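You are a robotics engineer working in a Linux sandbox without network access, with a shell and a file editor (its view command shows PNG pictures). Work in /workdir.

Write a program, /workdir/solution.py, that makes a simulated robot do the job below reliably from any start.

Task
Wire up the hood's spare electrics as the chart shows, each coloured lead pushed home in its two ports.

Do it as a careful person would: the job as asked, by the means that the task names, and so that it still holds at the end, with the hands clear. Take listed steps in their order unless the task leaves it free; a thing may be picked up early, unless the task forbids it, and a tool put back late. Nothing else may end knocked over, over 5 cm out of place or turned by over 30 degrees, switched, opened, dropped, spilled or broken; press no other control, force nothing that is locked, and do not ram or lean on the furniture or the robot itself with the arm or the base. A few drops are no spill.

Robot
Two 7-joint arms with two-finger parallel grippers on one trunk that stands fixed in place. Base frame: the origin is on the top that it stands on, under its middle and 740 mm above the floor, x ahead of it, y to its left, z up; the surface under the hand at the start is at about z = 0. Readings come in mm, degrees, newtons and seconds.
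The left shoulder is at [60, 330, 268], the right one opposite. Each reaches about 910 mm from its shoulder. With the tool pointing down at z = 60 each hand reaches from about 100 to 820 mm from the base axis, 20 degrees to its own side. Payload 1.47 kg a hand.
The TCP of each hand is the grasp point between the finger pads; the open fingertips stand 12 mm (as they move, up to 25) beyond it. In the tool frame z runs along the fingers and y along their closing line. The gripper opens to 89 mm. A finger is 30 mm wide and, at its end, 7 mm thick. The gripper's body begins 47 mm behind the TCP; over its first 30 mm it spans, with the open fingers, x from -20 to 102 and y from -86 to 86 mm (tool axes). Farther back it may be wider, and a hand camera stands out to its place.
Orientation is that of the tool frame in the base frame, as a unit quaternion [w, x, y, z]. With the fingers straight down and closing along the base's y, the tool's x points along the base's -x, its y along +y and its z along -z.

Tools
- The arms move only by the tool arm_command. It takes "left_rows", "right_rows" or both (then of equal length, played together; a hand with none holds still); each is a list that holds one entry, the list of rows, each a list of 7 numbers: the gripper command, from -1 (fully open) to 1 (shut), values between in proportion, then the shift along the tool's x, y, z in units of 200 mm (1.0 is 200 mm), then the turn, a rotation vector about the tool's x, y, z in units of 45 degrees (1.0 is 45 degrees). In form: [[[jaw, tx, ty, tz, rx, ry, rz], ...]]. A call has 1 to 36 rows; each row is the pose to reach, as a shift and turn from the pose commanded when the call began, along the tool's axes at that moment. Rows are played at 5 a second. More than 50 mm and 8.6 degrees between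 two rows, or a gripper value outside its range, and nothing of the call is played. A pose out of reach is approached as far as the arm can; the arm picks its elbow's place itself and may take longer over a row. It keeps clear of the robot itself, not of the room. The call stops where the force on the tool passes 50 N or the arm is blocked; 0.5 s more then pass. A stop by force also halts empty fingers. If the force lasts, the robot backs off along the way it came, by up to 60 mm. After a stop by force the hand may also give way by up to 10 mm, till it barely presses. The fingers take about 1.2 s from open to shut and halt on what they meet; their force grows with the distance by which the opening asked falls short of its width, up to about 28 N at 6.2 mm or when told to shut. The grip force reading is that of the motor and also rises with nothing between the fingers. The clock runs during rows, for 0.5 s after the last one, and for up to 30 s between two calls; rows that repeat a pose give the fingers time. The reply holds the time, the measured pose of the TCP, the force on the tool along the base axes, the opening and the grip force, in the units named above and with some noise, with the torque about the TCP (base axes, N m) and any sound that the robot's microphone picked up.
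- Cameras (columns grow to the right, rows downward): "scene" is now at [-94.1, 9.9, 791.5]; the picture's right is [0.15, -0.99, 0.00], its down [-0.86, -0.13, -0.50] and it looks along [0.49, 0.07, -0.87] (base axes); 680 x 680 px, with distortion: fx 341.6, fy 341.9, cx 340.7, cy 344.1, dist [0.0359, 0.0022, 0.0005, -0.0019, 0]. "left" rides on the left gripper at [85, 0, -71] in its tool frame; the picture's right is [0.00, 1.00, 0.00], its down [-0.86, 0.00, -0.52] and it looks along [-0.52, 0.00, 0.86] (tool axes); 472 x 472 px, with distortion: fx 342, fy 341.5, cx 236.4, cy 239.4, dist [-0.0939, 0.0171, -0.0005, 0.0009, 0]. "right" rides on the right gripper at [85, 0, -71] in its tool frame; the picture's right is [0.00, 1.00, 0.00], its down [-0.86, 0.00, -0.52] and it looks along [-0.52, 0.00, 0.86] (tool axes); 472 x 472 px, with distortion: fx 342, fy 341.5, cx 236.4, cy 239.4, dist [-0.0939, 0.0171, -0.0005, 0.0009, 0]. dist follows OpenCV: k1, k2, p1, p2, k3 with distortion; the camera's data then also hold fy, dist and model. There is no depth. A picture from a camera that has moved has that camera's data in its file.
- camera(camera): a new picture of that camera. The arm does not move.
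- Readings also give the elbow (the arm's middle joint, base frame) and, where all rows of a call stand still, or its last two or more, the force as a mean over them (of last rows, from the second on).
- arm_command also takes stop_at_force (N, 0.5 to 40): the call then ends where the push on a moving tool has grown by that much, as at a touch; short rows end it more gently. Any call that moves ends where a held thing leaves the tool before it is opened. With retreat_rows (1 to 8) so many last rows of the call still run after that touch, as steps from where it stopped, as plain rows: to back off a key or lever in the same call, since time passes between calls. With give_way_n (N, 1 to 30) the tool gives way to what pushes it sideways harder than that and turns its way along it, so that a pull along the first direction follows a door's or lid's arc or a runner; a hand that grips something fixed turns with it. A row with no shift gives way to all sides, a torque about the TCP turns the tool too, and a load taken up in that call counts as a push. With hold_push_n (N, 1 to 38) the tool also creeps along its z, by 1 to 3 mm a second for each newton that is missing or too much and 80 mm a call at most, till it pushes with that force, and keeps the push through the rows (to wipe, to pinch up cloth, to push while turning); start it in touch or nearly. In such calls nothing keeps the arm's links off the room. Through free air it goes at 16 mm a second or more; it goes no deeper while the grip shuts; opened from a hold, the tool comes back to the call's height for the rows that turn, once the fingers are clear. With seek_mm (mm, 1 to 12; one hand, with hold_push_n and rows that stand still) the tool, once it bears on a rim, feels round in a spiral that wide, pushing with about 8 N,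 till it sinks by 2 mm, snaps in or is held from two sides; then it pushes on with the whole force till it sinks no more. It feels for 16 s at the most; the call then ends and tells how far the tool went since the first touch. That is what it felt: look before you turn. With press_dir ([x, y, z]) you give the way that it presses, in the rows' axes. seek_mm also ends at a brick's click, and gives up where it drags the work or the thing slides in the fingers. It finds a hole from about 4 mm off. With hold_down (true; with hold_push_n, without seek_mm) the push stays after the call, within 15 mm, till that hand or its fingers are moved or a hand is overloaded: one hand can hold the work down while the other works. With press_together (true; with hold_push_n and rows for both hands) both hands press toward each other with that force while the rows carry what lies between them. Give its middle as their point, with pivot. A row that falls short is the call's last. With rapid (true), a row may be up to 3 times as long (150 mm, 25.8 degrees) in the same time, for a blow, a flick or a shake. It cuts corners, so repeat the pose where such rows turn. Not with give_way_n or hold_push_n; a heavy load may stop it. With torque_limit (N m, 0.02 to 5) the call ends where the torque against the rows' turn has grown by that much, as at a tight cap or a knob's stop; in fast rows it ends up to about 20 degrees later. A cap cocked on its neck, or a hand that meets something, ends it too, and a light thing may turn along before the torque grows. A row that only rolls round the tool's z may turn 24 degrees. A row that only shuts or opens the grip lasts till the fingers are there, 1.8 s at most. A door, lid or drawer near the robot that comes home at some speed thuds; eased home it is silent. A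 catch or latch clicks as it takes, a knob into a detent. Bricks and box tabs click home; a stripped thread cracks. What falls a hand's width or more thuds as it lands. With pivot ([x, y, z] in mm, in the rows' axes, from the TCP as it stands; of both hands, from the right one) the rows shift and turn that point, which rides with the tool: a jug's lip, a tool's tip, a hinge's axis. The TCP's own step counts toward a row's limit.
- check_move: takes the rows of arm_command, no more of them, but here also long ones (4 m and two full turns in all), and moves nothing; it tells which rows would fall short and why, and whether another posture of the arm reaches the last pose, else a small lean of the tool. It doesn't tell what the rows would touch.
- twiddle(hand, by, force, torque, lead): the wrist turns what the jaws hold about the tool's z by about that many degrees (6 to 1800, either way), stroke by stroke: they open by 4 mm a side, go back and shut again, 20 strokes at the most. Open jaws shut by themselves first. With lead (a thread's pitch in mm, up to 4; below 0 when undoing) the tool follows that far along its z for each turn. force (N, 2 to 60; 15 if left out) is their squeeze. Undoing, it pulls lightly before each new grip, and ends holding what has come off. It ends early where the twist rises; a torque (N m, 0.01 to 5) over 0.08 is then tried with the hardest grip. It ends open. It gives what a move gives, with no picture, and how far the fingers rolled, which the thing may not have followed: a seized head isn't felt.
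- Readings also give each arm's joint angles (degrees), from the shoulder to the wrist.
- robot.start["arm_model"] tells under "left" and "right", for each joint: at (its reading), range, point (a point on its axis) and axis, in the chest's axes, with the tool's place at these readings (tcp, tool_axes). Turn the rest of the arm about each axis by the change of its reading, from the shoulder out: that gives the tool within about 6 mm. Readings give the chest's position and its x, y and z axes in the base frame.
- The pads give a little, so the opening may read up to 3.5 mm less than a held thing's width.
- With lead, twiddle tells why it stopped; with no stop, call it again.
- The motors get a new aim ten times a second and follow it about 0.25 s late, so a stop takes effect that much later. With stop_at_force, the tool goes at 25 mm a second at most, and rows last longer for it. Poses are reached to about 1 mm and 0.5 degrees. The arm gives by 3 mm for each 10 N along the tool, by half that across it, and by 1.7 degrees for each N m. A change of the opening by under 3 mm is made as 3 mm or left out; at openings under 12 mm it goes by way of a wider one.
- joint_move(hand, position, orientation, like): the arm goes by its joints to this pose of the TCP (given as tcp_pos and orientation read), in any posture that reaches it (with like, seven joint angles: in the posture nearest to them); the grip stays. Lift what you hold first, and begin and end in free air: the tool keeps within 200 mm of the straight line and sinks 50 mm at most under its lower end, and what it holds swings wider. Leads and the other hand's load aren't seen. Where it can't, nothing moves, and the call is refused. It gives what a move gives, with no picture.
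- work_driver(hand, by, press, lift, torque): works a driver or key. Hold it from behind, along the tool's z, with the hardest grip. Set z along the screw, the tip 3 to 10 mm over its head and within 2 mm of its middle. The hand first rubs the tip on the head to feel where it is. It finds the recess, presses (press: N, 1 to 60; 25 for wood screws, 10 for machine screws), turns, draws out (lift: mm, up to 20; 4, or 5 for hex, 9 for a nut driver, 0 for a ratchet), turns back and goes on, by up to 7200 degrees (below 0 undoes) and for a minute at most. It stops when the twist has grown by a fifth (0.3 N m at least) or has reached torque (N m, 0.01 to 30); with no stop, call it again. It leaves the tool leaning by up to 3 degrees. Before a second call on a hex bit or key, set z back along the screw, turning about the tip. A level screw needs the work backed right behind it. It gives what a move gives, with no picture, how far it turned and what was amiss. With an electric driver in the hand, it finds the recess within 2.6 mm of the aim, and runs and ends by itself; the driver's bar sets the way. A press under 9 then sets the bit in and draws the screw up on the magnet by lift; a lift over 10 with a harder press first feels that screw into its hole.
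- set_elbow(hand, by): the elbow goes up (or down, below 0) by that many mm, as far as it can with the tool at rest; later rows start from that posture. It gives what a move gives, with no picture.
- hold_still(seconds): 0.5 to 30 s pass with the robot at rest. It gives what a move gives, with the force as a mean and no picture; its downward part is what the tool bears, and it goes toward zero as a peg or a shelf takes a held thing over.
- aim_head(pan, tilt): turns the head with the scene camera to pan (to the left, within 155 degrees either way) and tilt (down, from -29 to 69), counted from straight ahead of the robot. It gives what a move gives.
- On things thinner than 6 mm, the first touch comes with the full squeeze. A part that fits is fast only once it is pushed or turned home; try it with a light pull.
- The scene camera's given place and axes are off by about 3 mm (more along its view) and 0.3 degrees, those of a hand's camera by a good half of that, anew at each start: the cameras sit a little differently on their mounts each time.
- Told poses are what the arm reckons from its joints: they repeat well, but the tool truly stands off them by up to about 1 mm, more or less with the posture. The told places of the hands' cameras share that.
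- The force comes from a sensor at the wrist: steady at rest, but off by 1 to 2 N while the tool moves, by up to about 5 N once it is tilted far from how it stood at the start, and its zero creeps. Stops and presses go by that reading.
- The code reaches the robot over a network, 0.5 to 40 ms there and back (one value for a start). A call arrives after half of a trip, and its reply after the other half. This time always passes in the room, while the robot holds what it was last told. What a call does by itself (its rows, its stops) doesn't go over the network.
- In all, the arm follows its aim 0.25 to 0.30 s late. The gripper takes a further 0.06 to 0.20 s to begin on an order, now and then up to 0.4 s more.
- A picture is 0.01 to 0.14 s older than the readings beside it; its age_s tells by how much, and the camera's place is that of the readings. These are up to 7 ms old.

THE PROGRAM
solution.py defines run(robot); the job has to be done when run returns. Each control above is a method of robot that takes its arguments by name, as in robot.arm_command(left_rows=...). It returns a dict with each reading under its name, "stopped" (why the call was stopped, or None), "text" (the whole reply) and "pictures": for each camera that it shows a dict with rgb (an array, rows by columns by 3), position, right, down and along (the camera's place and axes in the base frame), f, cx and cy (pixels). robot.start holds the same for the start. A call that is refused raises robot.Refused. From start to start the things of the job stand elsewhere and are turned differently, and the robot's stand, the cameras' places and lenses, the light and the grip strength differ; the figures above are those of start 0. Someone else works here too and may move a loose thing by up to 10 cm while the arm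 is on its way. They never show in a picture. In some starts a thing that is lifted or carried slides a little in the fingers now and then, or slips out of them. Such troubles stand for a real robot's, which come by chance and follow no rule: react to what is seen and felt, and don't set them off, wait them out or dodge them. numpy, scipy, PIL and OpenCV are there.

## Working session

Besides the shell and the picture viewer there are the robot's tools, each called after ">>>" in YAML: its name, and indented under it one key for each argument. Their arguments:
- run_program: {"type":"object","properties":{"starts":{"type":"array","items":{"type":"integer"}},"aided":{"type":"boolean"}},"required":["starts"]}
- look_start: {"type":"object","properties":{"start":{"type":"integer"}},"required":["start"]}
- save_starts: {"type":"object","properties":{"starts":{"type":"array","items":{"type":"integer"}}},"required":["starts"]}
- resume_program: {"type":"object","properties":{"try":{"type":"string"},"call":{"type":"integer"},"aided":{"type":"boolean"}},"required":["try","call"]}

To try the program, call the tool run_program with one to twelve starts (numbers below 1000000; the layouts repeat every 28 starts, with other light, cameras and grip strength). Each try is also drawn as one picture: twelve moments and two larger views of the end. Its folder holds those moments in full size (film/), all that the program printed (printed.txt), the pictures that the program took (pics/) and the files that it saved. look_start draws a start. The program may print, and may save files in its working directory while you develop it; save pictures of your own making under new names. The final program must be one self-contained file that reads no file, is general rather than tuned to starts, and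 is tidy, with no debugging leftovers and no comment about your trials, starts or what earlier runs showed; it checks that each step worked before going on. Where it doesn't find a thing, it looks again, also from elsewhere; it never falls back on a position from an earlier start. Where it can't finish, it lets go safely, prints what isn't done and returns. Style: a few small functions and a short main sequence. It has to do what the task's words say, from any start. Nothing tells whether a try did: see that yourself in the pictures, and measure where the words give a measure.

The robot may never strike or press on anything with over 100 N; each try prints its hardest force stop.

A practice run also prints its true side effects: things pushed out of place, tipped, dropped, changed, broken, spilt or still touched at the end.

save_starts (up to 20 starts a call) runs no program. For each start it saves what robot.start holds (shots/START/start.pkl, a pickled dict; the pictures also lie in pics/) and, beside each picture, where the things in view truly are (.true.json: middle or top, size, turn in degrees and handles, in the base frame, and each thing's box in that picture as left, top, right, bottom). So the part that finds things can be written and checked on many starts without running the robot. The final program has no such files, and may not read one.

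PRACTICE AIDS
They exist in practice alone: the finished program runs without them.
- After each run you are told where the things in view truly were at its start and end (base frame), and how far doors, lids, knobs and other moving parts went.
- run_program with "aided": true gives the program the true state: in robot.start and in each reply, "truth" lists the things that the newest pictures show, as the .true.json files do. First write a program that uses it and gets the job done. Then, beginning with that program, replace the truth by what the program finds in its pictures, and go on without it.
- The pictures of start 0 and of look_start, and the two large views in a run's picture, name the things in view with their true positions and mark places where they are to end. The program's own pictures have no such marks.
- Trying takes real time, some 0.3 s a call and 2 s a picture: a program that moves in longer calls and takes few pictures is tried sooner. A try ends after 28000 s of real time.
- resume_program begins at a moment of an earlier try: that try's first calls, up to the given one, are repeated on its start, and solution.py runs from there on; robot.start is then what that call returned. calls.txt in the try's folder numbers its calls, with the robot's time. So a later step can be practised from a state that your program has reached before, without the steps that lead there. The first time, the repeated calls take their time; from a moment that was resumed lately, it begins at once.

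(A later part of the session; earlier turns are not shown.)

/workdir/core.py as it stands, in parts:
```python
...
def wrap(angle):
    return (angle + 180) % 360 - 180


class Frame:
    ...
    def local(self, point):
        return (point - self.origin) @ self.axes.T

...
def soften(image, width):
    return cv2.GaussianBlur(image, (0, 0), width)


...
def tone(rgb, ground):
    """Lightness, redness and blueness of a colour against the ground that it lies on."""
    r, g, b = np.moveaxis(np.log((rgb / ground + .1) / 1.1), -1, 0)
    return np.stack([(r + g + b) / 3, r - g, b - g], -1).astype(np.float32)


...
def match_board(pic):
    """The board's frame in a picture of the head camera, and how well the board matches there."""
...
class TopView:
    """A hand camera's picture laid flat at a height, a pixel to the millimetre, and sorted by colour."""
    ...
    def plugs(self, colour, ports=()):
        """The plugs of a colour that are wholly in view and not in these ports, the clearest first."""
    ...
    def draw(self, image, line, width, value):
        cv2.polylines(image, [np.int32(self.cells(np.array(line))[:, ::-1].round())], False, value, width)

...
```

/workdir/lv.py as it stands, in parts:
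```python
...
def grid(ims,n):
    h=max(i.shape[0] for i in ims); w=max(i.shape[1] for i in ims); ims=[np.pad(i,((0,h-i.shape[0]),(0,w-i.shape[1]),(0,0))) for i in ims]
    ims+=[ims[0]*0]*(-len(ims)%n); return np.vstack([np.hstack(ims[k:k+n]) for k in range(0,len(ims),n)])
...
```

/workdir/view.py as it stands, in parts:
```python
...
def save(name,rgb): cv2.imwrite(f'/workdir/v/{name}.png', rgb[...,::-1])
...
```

View /workdir/runs/034_start372/film.png

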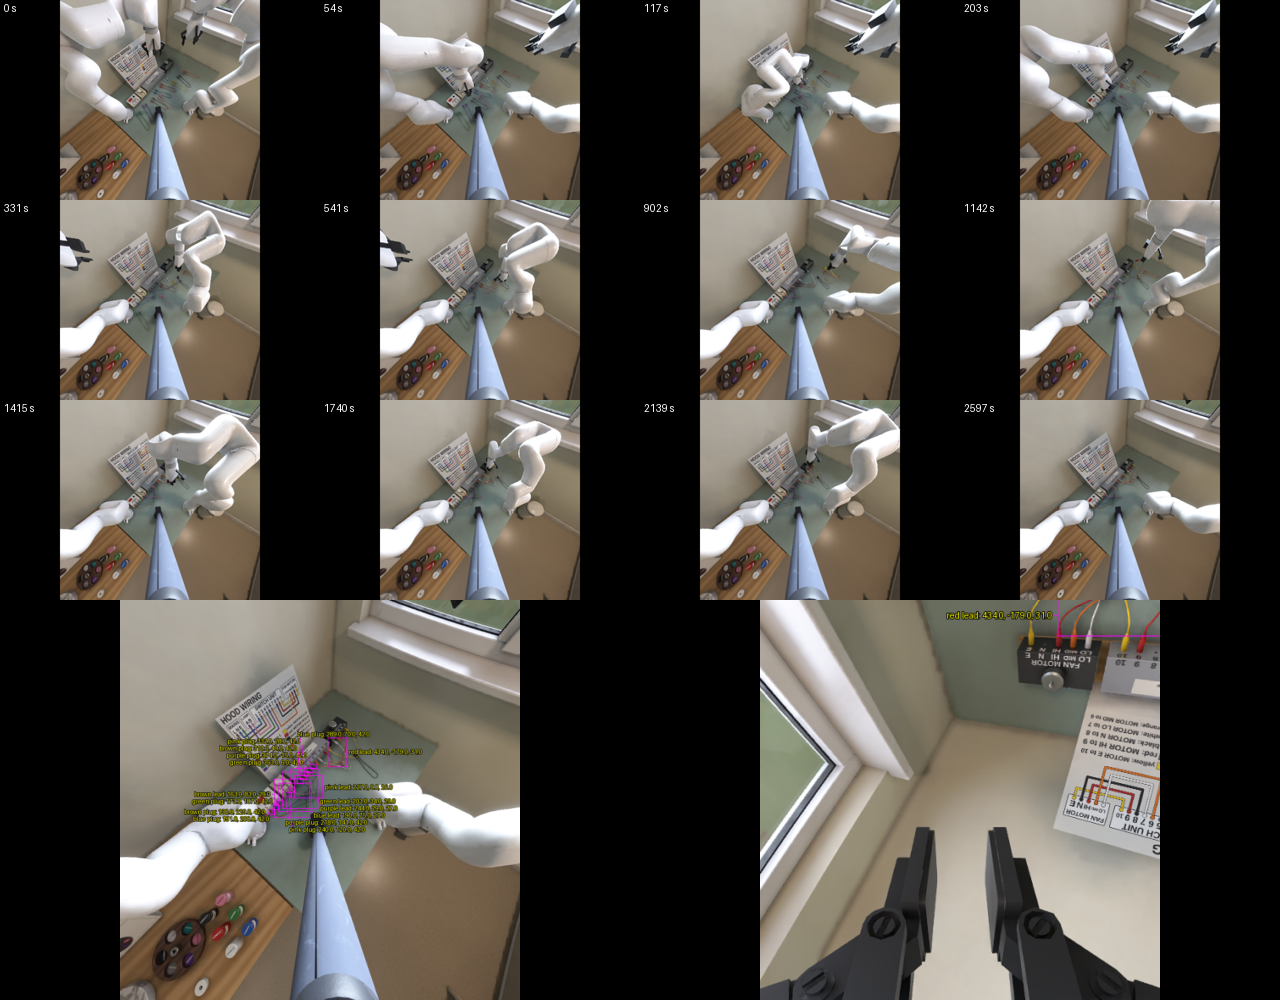

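View /workdir/v/ver0.png

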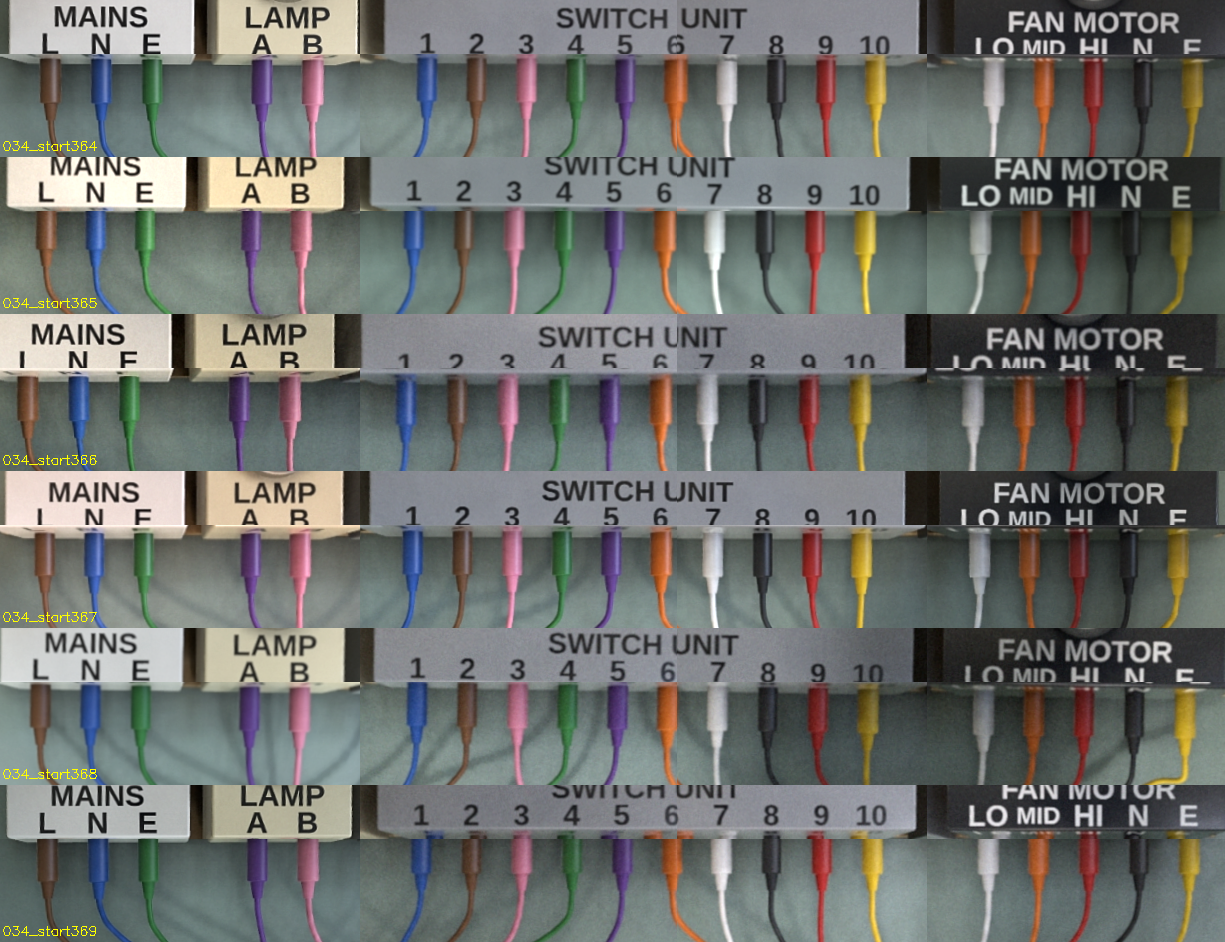

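View /workdir/v/ver1.png

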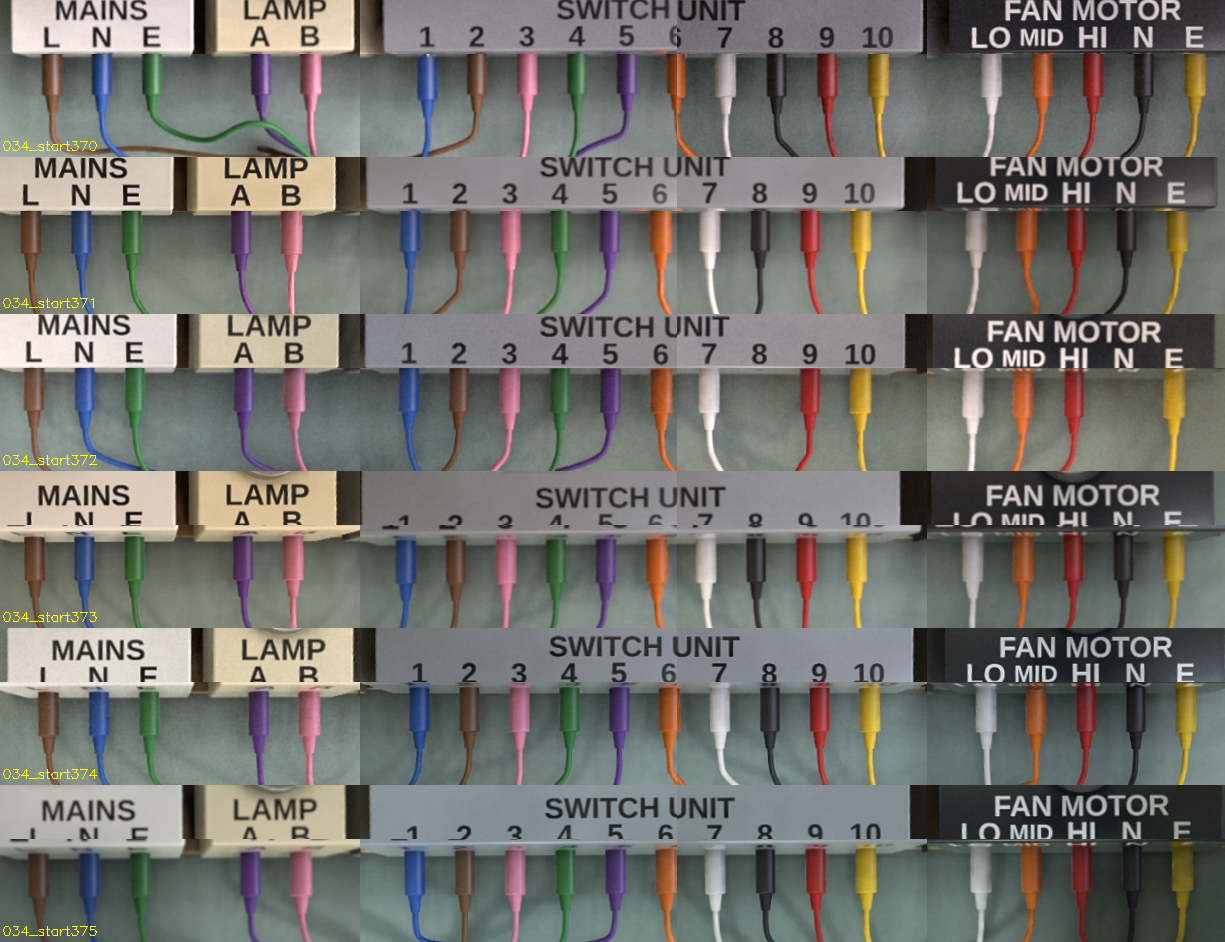

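```bash
cd /workdir && ls runs/034_start372/pics | grep png | tr '\n' ' '; cat dev.py | head -80; cat lv.py
```

```text
000_left.png 000_right.png 000_scene.png 009_right.png 015_left.png 021_left.png 028_right.png 033_right.png 040_left.png 045_left.png 052_left.png 076_left.png 099_left.png 1069_right.png 1073_right.png 1077_right.png 1081_right.png 1086_left.png 1091_right.png 1097_right.png 1103_right.png 1108_left.png 1113_right.png 1119_left.png 1123_left.png 1130_right.png 1134_right.png 1138_right.png 1142_right.png 1146_right.png 1150_right.png 1154_right.png 1158_right.png 1164_right.png 1169_left.png 1173_left.png 1177_left.png 122_left.png 1391_right.png 1395_right.png 1401_right.png 1405_right.png 1409_right.png 1415_right.png 1419_right.png 1424_left.png 1429_right.png 1435_right.png 1441_right.png 1447_left.png 144_left.png 1452_right.png 1457_left.png 1461_left.png 1468_right.png 1472_right.png 1476_right.png 1480_right.png 1484_right.png 1488_right.png 148_left.png 1492_right.png 1496_right.png 1502_right.png 1507_left.png 1511_left.png 1515_left.png 172_right.png 176_right.png 180_right.png 202_right.png 207_right.png 211_right.png 215_right.png 238_right.png 242_right.png 272_right.png 276_right.png 280_right.png 284_right.png 288_right.png 293_right.png 314_right.png 318_right.png 322_right.png 345_left.png 374_left.png 403_right.png 407_right.png 411_right.png 434_right.png 438_right.png 442_right.png 465_right.png 485_right.png 489_right.png 511_right.png 515_right.png 519_right.png 540_right.png 546_right.png 550_right.png 576_right.png 580_right.png 585_right.png 589_right.png 609_left.png 613_left.png 632_right.png 636_right.png 640_right.png 644_right.png 666_right.png 670_right.png 676_right.png 680_right.png 703_right.png 725_right.png 750_right.png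 754_right.png 759_left.png 764_right.png 771_right.png 777_right.png 782_left.png 787_right.png 792_left.png 796_left.png 804_right.png 808_right.png 813_right.png 817_right.png 822_right.png 826_right.png 831_right.png 835_right.png 842_right.png 847_left.png 851_left.png 855_left.png 

# ================================================================ development logging (not in the final file)
import pickle as _pickle, time as _time, traceback as _tb, re as _re
_LOG, _N, _T0, _ROBOT = [None], [0, 0], _time.time(), [None]
def _log(*a):
    if _LOG[0] is None: _LOG[0] = open('log.txt', 'w')
    print(*a, file=_LOG[0], flush=True)
def _s(x, B=None):
    B = B or _B[0]
    if isinstance(x, Plug): return 'Plug(%.0f,%.0f y%.0f s%.2f)' % (*B.local(x.middle)[:2], wrap(x.yaw - B.yaw), x.score)
    if isinstance(x, Frame): return 'F(%.0f,%.0f y%.0f)' % (*B.local(x.origin)[:2], wrap(x.yaw - B.yaw))
    if isinstance(x, TopView): return 'view%d' % x.number
    if isinstance(x, Hand): return x.side
    if isinstance(x, Job): return ''
    if isinstance(x, (tuple, list)): return '(' + ' '.join(map(_s, x)) + ')'
    if isinstance(x, (float, np.floating)): return '%.2f' % x
    if isinstance(x, Rotation): return 'y%.0f' % wrap(bearing(-x.as_matrix()[:, 0]) - B.yaw)
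    if isinstance(x, np.ndarray): return str((B.local(x) if x.shape == (3,) else x).round(1).tolist())
    if isinstance(x, dict) and 'rgb' in x: return 'pic'
    return str(x)
_B = [Frame((0, 0), 0)]
class _Robot:
    def __init__(s, r): s._r = r; s.start = r.start; s.Refused = r.Refused
    def __getattr__(s, name):
        def call(**k):
            _N[0] += 1
            try: r = getattr(s._r, name)(**k)
            except s.Refused as e:
                _log('   #%d %s REFUSED %s' % (_N[0], name, e)); raise
            side = k.get('hand') or ('left' if 'left_rows' in k else 'right' if 'right_rows' in k else None)
            if name == 'check_move' and 'fall short' in r['text']: _log('CHECK#%d' % _N[0]); _log('   # check', r['text'][:300])
            if 'heard: pop' in r.get('text', ''): _log('pop')
            if 'left the tool' in r.get('text', ''): _log('LOST#%d' % _N[0])
            if 'leant' in r.get('text', ''): _log('LEANT#%d' % _N[0])
            if side and side + '_tcp_pos' in r:
                extra = [l[:150] for l in r['text'].split('\n') if not l.startswith(('left_', 'right_', 'chest', 'head', 'clock', 'stops so far', 'left joints allow', 'right joints allow'))]
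                R = Rotation.from_quat(np.roll(r[side + '_orientation'], -1))
                _log('   #%d t%.0f %s %s%s %s %s w%.1f F%s j%s el%.0f %s' % (_N[0], r['clock'], side[0].upper(), name[:5], len(k[side + '_rows'][0]) if side + '_rows' in k else '', _s(np.array(r[side + '_tcp_pos'])), _s(R), r[side + '_gripper_width'],
                     np.round(_B[0].axes @ r[side + '_wrist_force']).astype(int).tolist(), np.round(np.array(r[side + '_joint angles'])[1:]).astype(int).tolist(), _B[0].local(np.array(r[side + '_elbow']))[1], ' | '.join(extra)))
            return r
        return call
def _trace(owner, name, quiet=False):
    f = owner[name] if isinstance(owner, dict) else getattr(owner, name)
    def g(*a, **k):
        if not quiet: _log('>', name, *map(_s, a))
        try: r = f(*a, **k)
        except Stuck as e:
            _log('<', name, 'STUCK', e); raise
        _log('<', name, *(map(_s, a) if quiet else ()), '=', _s(r))
        return r
    if isinstance(owner, dict): owner[name] = g
    else: setattr(owner, name, g)
_tv = TopView.__init__
def _tv2(self, pic, board, *a):
    _N[1] += 1; self.number = _N[1]
    _pickle.dump((dict(pic, rgb=cv2.imencode('.png', pic['rgb'])[1]), board.origin, board.yaw, a), open('view%03d.pkl' % _N[1], 'wb'))
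    _tv(self, pic, board, *a)
TopView.__init__ = _tv2
_fb = find_board
def find_board(robot):
    b = _fb(robot); _log('board', b.origin.round(1), round(b.yaw, 2)); _B[0] = b; return b
_mp = match_ports
def match_ports(board, pics, shift, turn):
    b, s = _mp(board, pics, shift, turn); _log('ports', b.origin.round(1), round(b.yaw, 2), round(s, 2)); _B[0] = b if turn else _B[0]; return b, s
def _h(h): return ('B+%.0f' % h.run_up if h.clearance > 2 else 'C%.0f@%.0f,%.0f%s' % (h.radius, *_B[0].local(h.grip.origin)[:2], 'f' * bool(h.flip))) if h else None
for _n in ('plug_in',): _trace(Job, _n)
_ck = Job.check
def _ck2(self, ports):
    _log('> check' if len(ports) > 5 else 'OWNPORT'); return _ck(self, ports)
Job.check = _ck2
for _n in ('order',): _trace(Job, _n, True)
for _n in ('park',): _trace(Hand, _n, True)
_pa = press_again
def press_again(hand, port, gap):
    r = _pa(hand, port, gap); _log('press%.0f%s' % (port, '-' if not r else '+SNAP' if 'snap' in hand.heard else '+')); return r
_ph = push_home
def push_home(hand, port, grip_z, reach):
    n, z = _N[0], hand.pose[0][2]; r = _ph(hand, port, grip_z, reach)
    _log('   # pushed grip_z %.1f dz %.1f calls %d end %s' % (grip_z, hand.pose[0][2] - z, _N[0] - n, _s(hand.pose[0], hand.board)))
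from core import *
from view import save
import pickle, glob, sys
def lv(f):
    pic,o,y,a=pickle.load(open(f,'rb')); pic['rgb']=cv2.imdecode(pic['rgb'],1); V=TopView(pic,Frame(o,y),*a); V.pic=pic; return V
PAL=np.array([(0,200,0),(150,0,220),(130,70,20),(255,140,200),(0,60,255),(255,0,0),(255,255,255),(255,230,0),(0,0,0),(255,130,0)],np.float32)
def draw(V,k=1.5,marks=(),both=True,title=''):
    out=[]; sh=np.dstack(list(V.leads.values())); F=[(c,p) for c in TONES for p in V.plugs(c)]
    for j,im in enumerate((np.clip(V.rgb*(120/np.median(V.rgb[V.known])),0,255).astype(np.uint8),(sh@PAL+((1-sh.sum(-1))*V.known)[...,None]*(110,125,120)).astype(np.uint8))[:1+both]):
        im=cv2.resize(np.ascontiguousarray(im[::-1,::-1]),None,fx=k,fy=k,interpolation=cv2.INTER_CUBIC)
        def px(p):
            c=V.board.local(p)[...,:2]-V.corner
            return np.round(((np.array(V.known.shape)-1-c)[...,::-1]+.5)*k-.5).astype(np.int32)
        for n,p in F*(j==both):
            P=Frame(*p[:2]).at(*np.array([(-12,8),(12,8),(26,0),(12,-8),(-12,-8)]).T)
            cv2.polylines(im,[px(P)],True,(0,255,255)); cv2.putText(im,'%s%.2f'%(n[:3],p.score),tuple(px(p.middle-25*heading(p.yaw)).tolist()),0,.35,(0,255,255))
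        for m in marks: cv2.polylines(im,[px(np.array(m))],False,(255,0,255))
        cv2.putText(im,title,(3,14),0,.5,(255,255,0))
        out.append(im)
    return out
def grid(ims,n):
    h=max(i.shape[0] for i in ims); w=max(i.shape[1] for i in ims); ims=[np.pad(i,((0,h-i.shape[0]),(0,w-i.shape[1]),(0,0))) for i in ims]
    ims+=[ims[0]*0]*(-len(ims)%n); return np.vstack([np.hstack(ims[k:k+n]) for k in range(0,len(ims),n)])
if __name__=='__main__':
    # python lv.py both|raw run:n,n run:n
    ims=[]
    for a in sys.argv[2:]:
        r,ns=a.split(':'); d=glob.glob(f'runs/{r}')[0] if '_' in r else sorted(glob.glob(f'runs/*_start{r}'))[-1]
        for n in ns.split(','):
            V=lv(f'{d}/view{int(n):03d}.pkl'); ims+=draw(V,min(1.5,620/V.known.shape[1]),both=sys.argv[1]=='both',title=f'{r}:{n}')
    save('a',grid(ims,2 if sys.argv[1]=='both' and len(ims)<9 else 3 if sys.argv[1]=='raw' else 2))
```

```bash
cd /workdir && cat > sheet.py <<'E'
import sys, cv2, numpy as np, glob
from view import save
d=sys.argv[1]; ims=[]
for n in sys.argv[2].split(','):
    f=glob.glob(f'runs/{d}/pics/{int(n):03d}_*.png')[0]; im=cv2.imread(f)[...,::-1].copy()[:290]
    cv2.putText(im,f.split('/')[-1],(3,14),0,.5,(255,255,0)); ims.append(im)
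k=3
ims+=[ims[0]*0]*(-len(ims)%k)
save('a',np.vstack([np.hstack(ims[i:i+k]) for i in range(0,len(ims),k)]))
E
python sheet.py 034_start372 609,613,632,636,640,644,666,670,676,680,703,725
```

```text
(no output)
```

View /workdir/v/a.png

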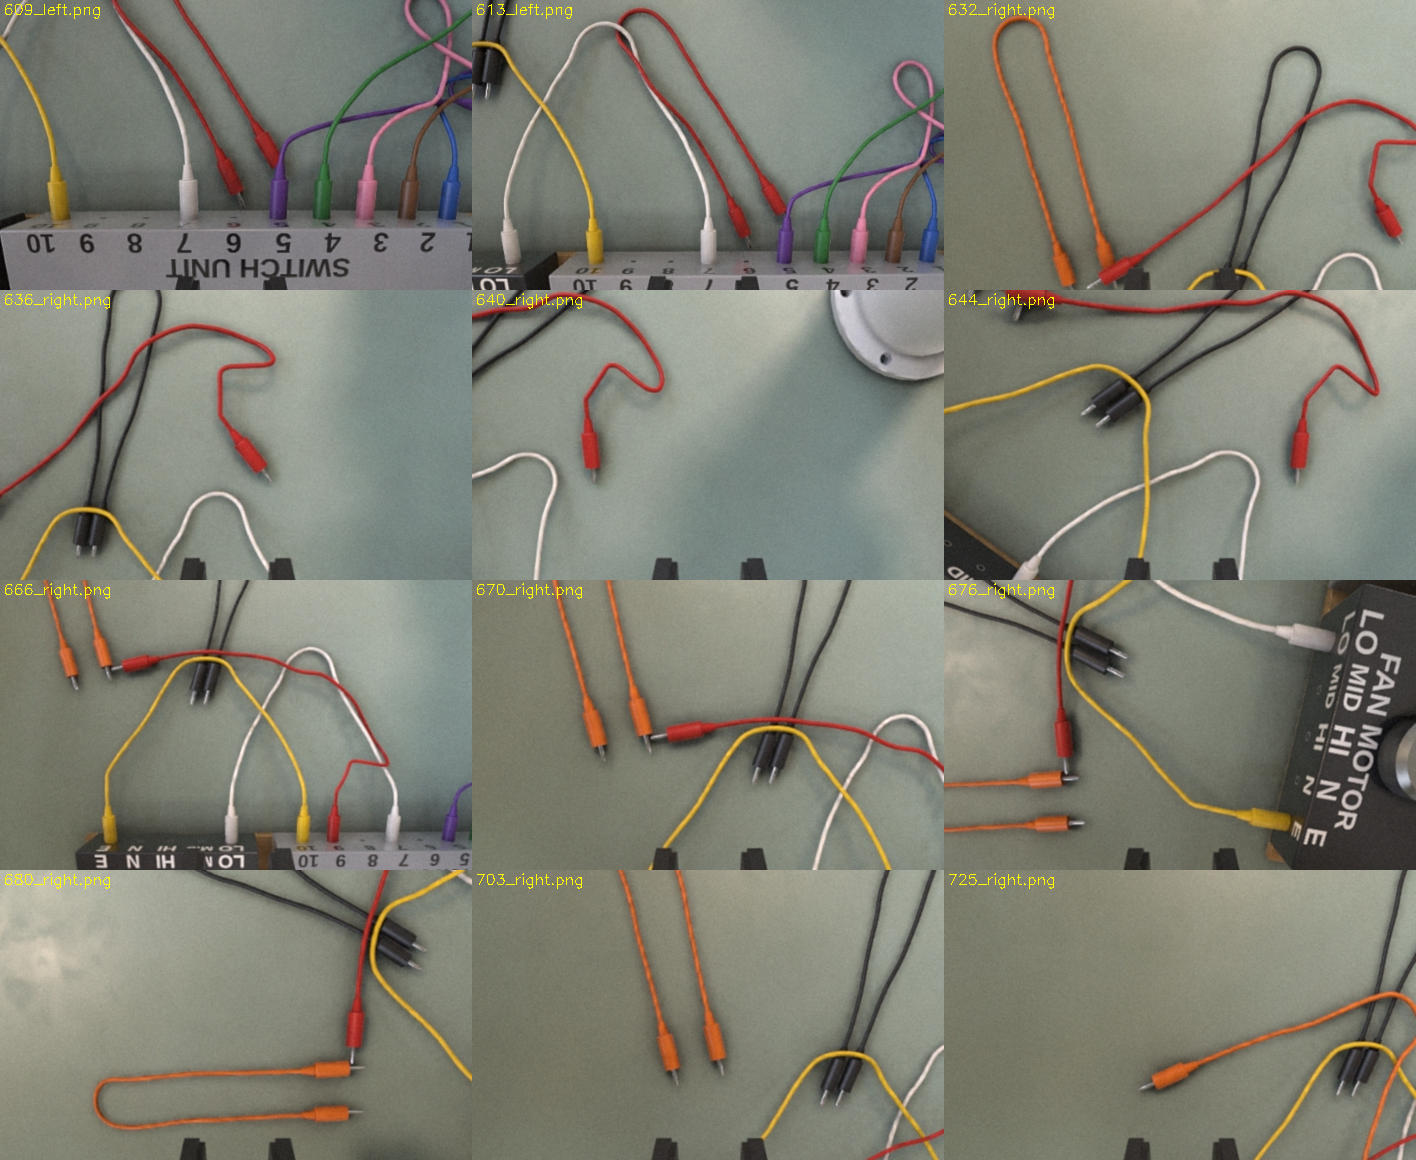

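```bash
cd /workdir && python sheet.py 034_start372 750,754,759,764,771,777,782,787,792,796,804,808,813,817,822 && cp v/a.png v/b.png && python sheet.py 034_start372 403,407,411,434,438,442,465,485,489,511,515,519,540,546,550
```

```text
(no output)
```

View /workdir/v/b.png

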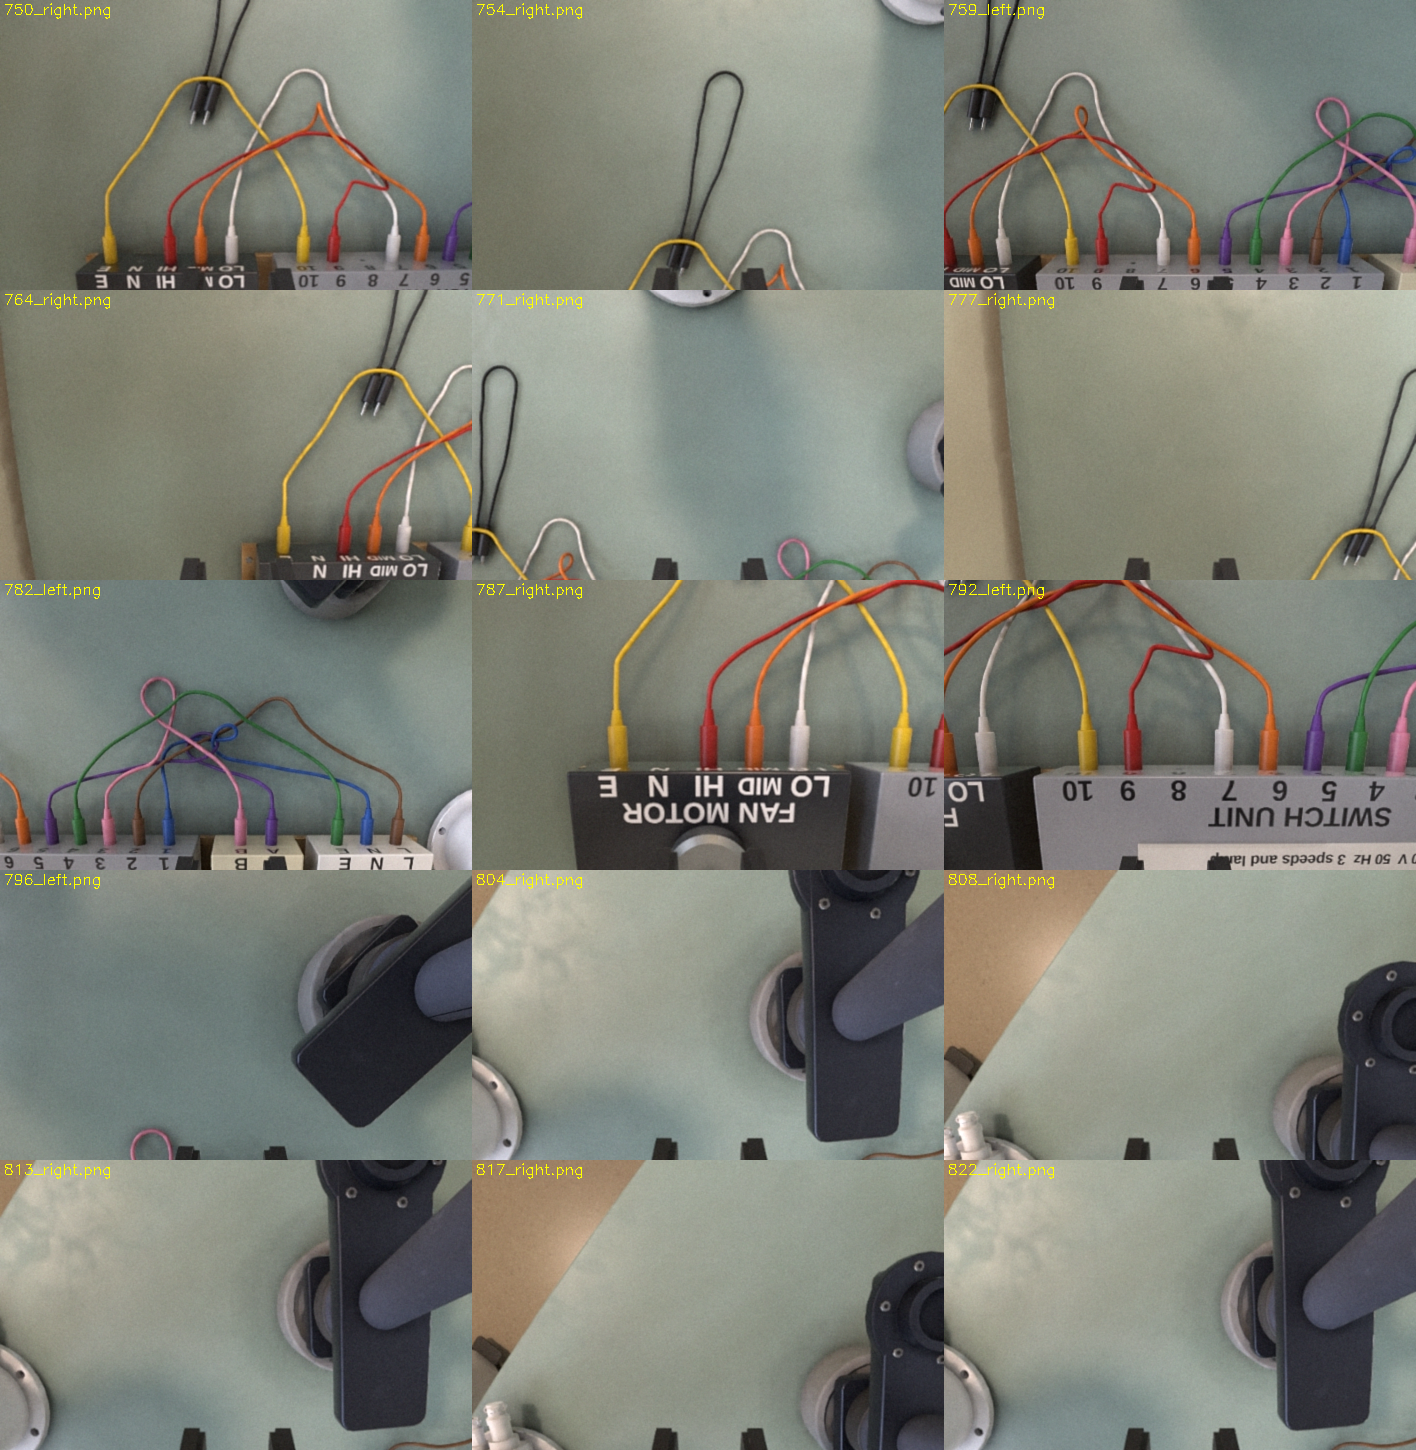

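View /workdir/v/a.png

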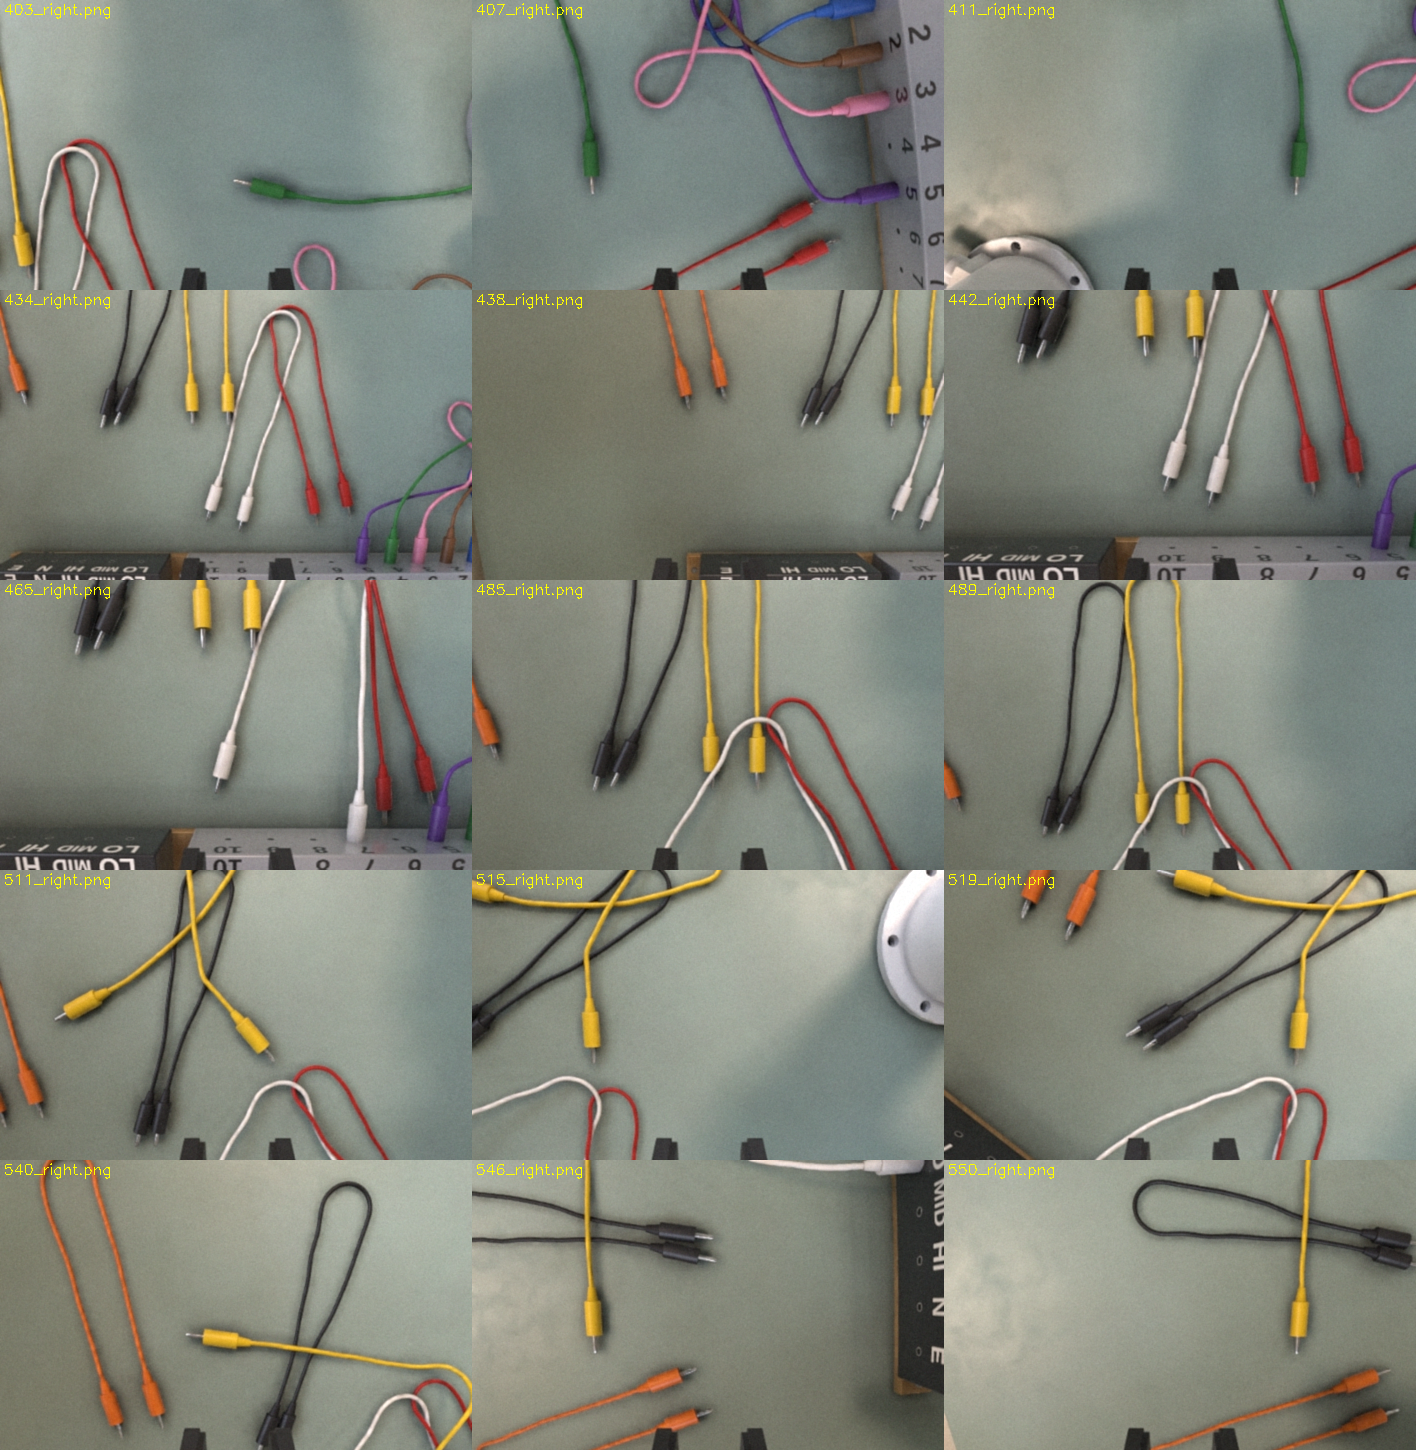

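```bash
cd /workdir && cat ver.py; cat runs/034_start372/pics/750_right.json | head -c 900; ls runs/034_start372/pics | grep png | sort -n | tr '\n' ' '
```

```text
"""ver.py RUNPREFIX: the row of ports, laid flat, from each run's last check pictures."""
import sys, glob, json, os, numpy as np, cv2
from PIL import Image
import core
def load(f):
    p = json.load(open(f[:-4] + '.json')); p = {k: (np.array(v) if isinstance(v, list) else v) for k, v in p.items()}
    p['rgb'] = np.array(Image.open(f).convert('RGB')); return p
out = []
for d in sorted(sum((glob.glob('runs/%s*' % a) for a in sys.argv[1:]), [])):
    fs = sorted(glob.glob(d + '/pics/*.png'), key=lambda f: int(os.path.basename(f).split('_')[0]))
    sc = [f for f in fs if 'scene' in f]
    n = int(d.split('start')[1]) % 28
    if sc: B, _ = core.match_board(load(sc[0]))
    else:
        import pickle; B, _ = core.match_board(pickle.load(open('shots/%d/start.pkl' % n, 'rb'))['pictures']['scene'])
    pics = [load(f) for f in fs if 'scene' not in f][-4:]
    a, v = np.mgrid[32:-62:-.6, 385:-350:-.6]
    img = np.zeros(a.shape + (3,), np.uint8)
    groups = np.split(core.PORTS[::-1], 4)
    for g, p in zip(groups, pics):
        s = core.sample(p, p['rgb'], B.at(a, v, np.where(a > 0, 72, 42)), 0)
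        m = (v > g.min() - 36) & (v < g.max() + 16 + 20 * (g.max() in (-205, 135, 360)))
        img[m] = s[m]
    img = np.clip(img * (150 / max(np.percentile(img, 85), 1)), 0, 255).astype(np.uint8)
    cv2.putText(img, d[5:], (2, 150), 0, .45, (255, 255, 0))
    out.append(img)
for k in range(0, len(out), 6):
    Image.fromarray(np.vstack(out[k:k + 6])).save('v/ver%d.png' % (k // 6))
{"position": [456.0, -238.5, 361.3], "right": [-0.7036, 0.7106, 0.0022], "down": [0.6854, 0.6777, 0.2665], "along": [0.1879, 0.1891, -0.9638], "f": 342.0, "cx": 236.4, "cy": 239.4, "fy": 341.5, "dist": [-0.0939, 0.0171, -0.0005, 0.0009, 0], "model": "radial", "age_s": 0.035}000_left.png 000_right.png 000_scene.png 009_right.png 015_left.png 021_left.png 028_right.png 033_right.png 040_left.png 045_left.png 052_left.png 076_left.png 099_left.png 122_left.png 144_left.png 148_left.png 172_right.png 176_right.png 180_right.png 202_right.png 207_right.png 211_right.png 215_right.png 238_right.png 242_right.png 272_right.png 276_right.png 280_right.png 284_right.png 288_right.png 293_right.png 314_right.png 318_right.png 322_right.png 345_left.png 374_left.png 403_right.png 407_right.png 411_right.png 434_right.png 438_right.png 442_right.png 465_right.png 485_right.png 489_right.png 511_right.png 515_right.png 519_right.png 540_right.png 546_right.png 550_right.png 576_right.png 580_right.png 585_right.png 589_right.png 609_left.png 613_left.png 632_right.png 636_right.png 640_right.png 644_right.png 666_right.png 670_right.png 676_right.png 680_right.png 703_right.png 725_right.png 750_right.png 754_right.png 759_left.png 764_right.png 771_right.png 777_right.png 782_left.png 787_right.png 792_left.png 796_left.png 804_right.png 808_right.png 813_right.png 817_right.png 822_right.png 826_right.png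 831_right.png 835_right.png 842_right.png 847_left.png 851_left.png 855_left.png 1069_right.png 1073_right.png 1077_right.png 1081_right.png 1086_left.png 1091_right.png 1097_right.png 1103_right.png 1108_left.png 1113_right.png 1119_left.png 1123_left.png 1130_right.png 1134_right.png 1138_right.png 1142_right.png 1146_right.png 1150_right.png 1154_right.png 1158_right.png 1164_right.png 1169_left.png 1173_left.png 1177_left.png 1391_right.png 1395_right.png 1401_right.png 1405_right.png 1409_right.png 1415_right.png 1419_right.png 1424_left.png 1429_right.png 1435_right.png 1441_right.png 1447_left.png 1452_right.png 1457_left.png 1461_left.png 1468_right.png 1472_right.png 1476_right.png 1480_right.png 1484_right.png 1488_right.png 1492_right.png 1496_right.png 1502_right.png 1507_left.png 1511_left.png 1515_left.png 
```

```bash
cd /workdir && cat > pv.py <<'E'
"""views from a plain run's pictures"""
import sys, glob, json, os, numpy as np, cv2, pickle
from PIL import Image
import core, lv
from view import save
def load(f):
    p = json.load(open(f[:-4] + '.json')); p = {k: (np.array(v) if isinstance(v, list) else v) for k, v in p.items()}
    p['rgb'] = np.array(Image.open(f).convert('RGB')); return p
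_B={}
def board(d):
    if d not in _B: _B[d]=core.match_board(load(f'runs/{d}/pics/000_scene.png'))[0]
    return _B[d]
def view(d,n,h=6.):
    return core.TopView(load(glob.glob(f'runs/{d}/pics/{int(n):03d}_*.png')[0]),board(d),h)
if __name__=='__main__':
    core.DOUBTFUL=.2
    ims=[]
    for n in sys.argv[2].split(','):
        V=view(sys.argv[1],n); ims+=lv.draw(V,min(1.5,620/V.known.shape[1]),title=n)
        print(n,[(V.board.local(p.middle)[:2].round().tolist(),round(core.wrap(p.yaw-V.board.yaw)),round(float(p.score),2)) for p in V.plugs('black')])
    save('a',lv.grid(ims,2))
E
python pv.py 034_start372 434,485,703,750,796
```

```text
434 [([-153.0, -232.0], -16, 0.66), ([-159.0, -212.0], -23, 0.44)]
485 [([-157.0, -232.0], -19, 0.67), ([-157.0, -213.0], -23, 0.54), ([-200.0, -193.0], -25, 0.31), ([-201.0, -215.0], -10, 0.3)]
703 [([-158.0, -219.0], -22, 0.45)]
750 [([-153.0, -228.0], -11, 0.55)]
796 [([-271.0, 273.0], -34, 0.61), ([-317.0, 318.0], 125, 0.6), ([-217.0, 249.0], 5, 0.31), ([-171.0, 303.0], 82, 0.28)]
```

View /workdir/v/a.png

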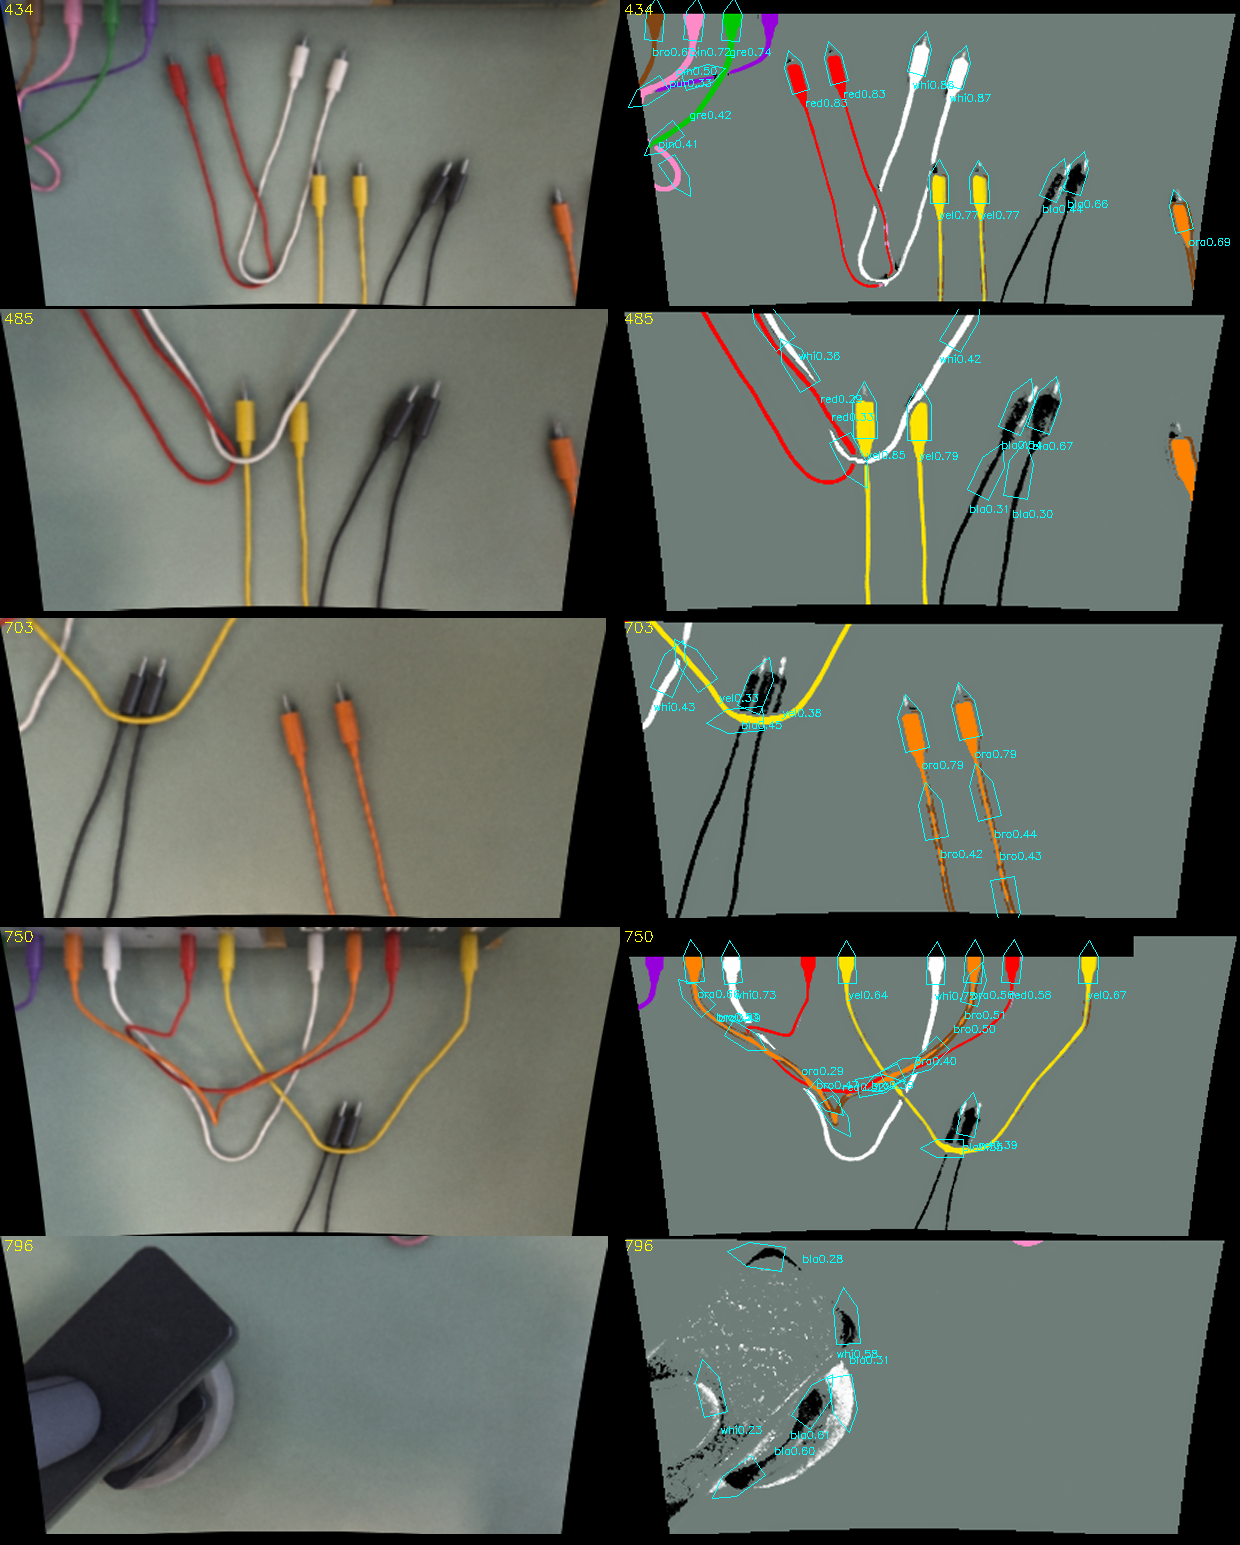

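```bash
cd /workdir && cat > mt.py <<'E'
import core, pv, lv, numpy as np, cv2
from core import *
from view import save
old=core.mat_colour
def new(rgb, known):
    mat = np.median(rgb[known], 0) + 1.
    for window, shade in ((91, np.inf), (41, .25)):
        off = tone(rgb, mat)
        plain = known & (norm(off[..., 1:], axis=-1) < .25) & (abs(off[..., 0]) < shade)
        plain = cv2.erode(np.float32(plain), np.ones((3, 3)))[..., None]
        filled = soften(rgb * plain, 12) / (soften(plain, 12)[..., None] + 1e-9)
        mat = cv2.medianBlur(np.where(plain > 0, rgb, filled).astype(np.uint8), window) + 1.
    return mat
if __name__=='__main__':
    core.DOUBTFUL=.3
    ims=[]
    for n in (434,485,703,725,750,670,796):
        row=[]
        for f in (old,new):
            core.mat_colour=f
            V=pv.view('034_start372',n); m=f(V.rgb,V.known)
            print(n,f.__name__,[(V.board.local(p.middle)[:2].round().tolist(),round(core.wrap(p.yaw-V.board.yaw)),round(float(p.score),2)) for p in V.plugs('black')])
            k=min(1,380/V.known.shape[1])
            row+=[cv2.resize(np.uint8(np.clip(m*120/np.median(m[V.known]),0,255))[::-1,::-1].copy(),None,fx=k,fy=k), lv.draw(V,k,title=str(n))[1]]
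        ims+=row
    save('a',lv.grid(ims,4))
E
python mt.py
```

```text
434 mat_colour [([-153.0, -232.0], -16, 0.66), ([-159.0, -212.0], -23, 0.44)]
434 new [([-160.0, -212.0], -24, 0.66), ([-159.0, -231.0], -18, 0.65)]
485 mat_colour [([-157.0, -232.0], -19, 0.67), ([-157.0, -213.0], -23, 0.54), ([-200.0, -193.0], -25, 0.31), ([-201.0, -215.0], -10, 0.3)]
485 new [([-157.0, -232.0], -19, 0.7), ([-160.0, -213.0], -26, 0.68)]
703 mat_colour [([-158.0, -219.0], -22, 0.45)]
703 new [([-159.0, -218.0], -20, 0.62)]
725 mat_colour [([-158.0, -220.0], 3, 0.45)]
725 new [([-159.0, -217.0], -19, 0.61), ([-201.0, -219.0], -11, 0.32)]
750 mat_colour [([-153.0, -228.0], -11, 0.55)]
750 new [([-160.0, -217.0], -20, 0.56), ([-161.0, -228.0], 169, 0.56)]
670 mat_colour [([-157.0, -229.0], -16, 0.49)]
670 new [([-161.0, -229.0], 172, 0.61)]
796 mat_colour [([-271.0, 273.0], -34, 0.61), ([-317.0, 318.0], 125, 0.6), ([-217.0, 249.0], 5, 0.31)]
796 new [([-174.0, 304.0], -54, 0.75), ([-240.0, 372.0], 142, 0.68), ([-316.0, 318.0], 123, 0.67), ([-281.0, 276.0], 161, 0.56)]
```

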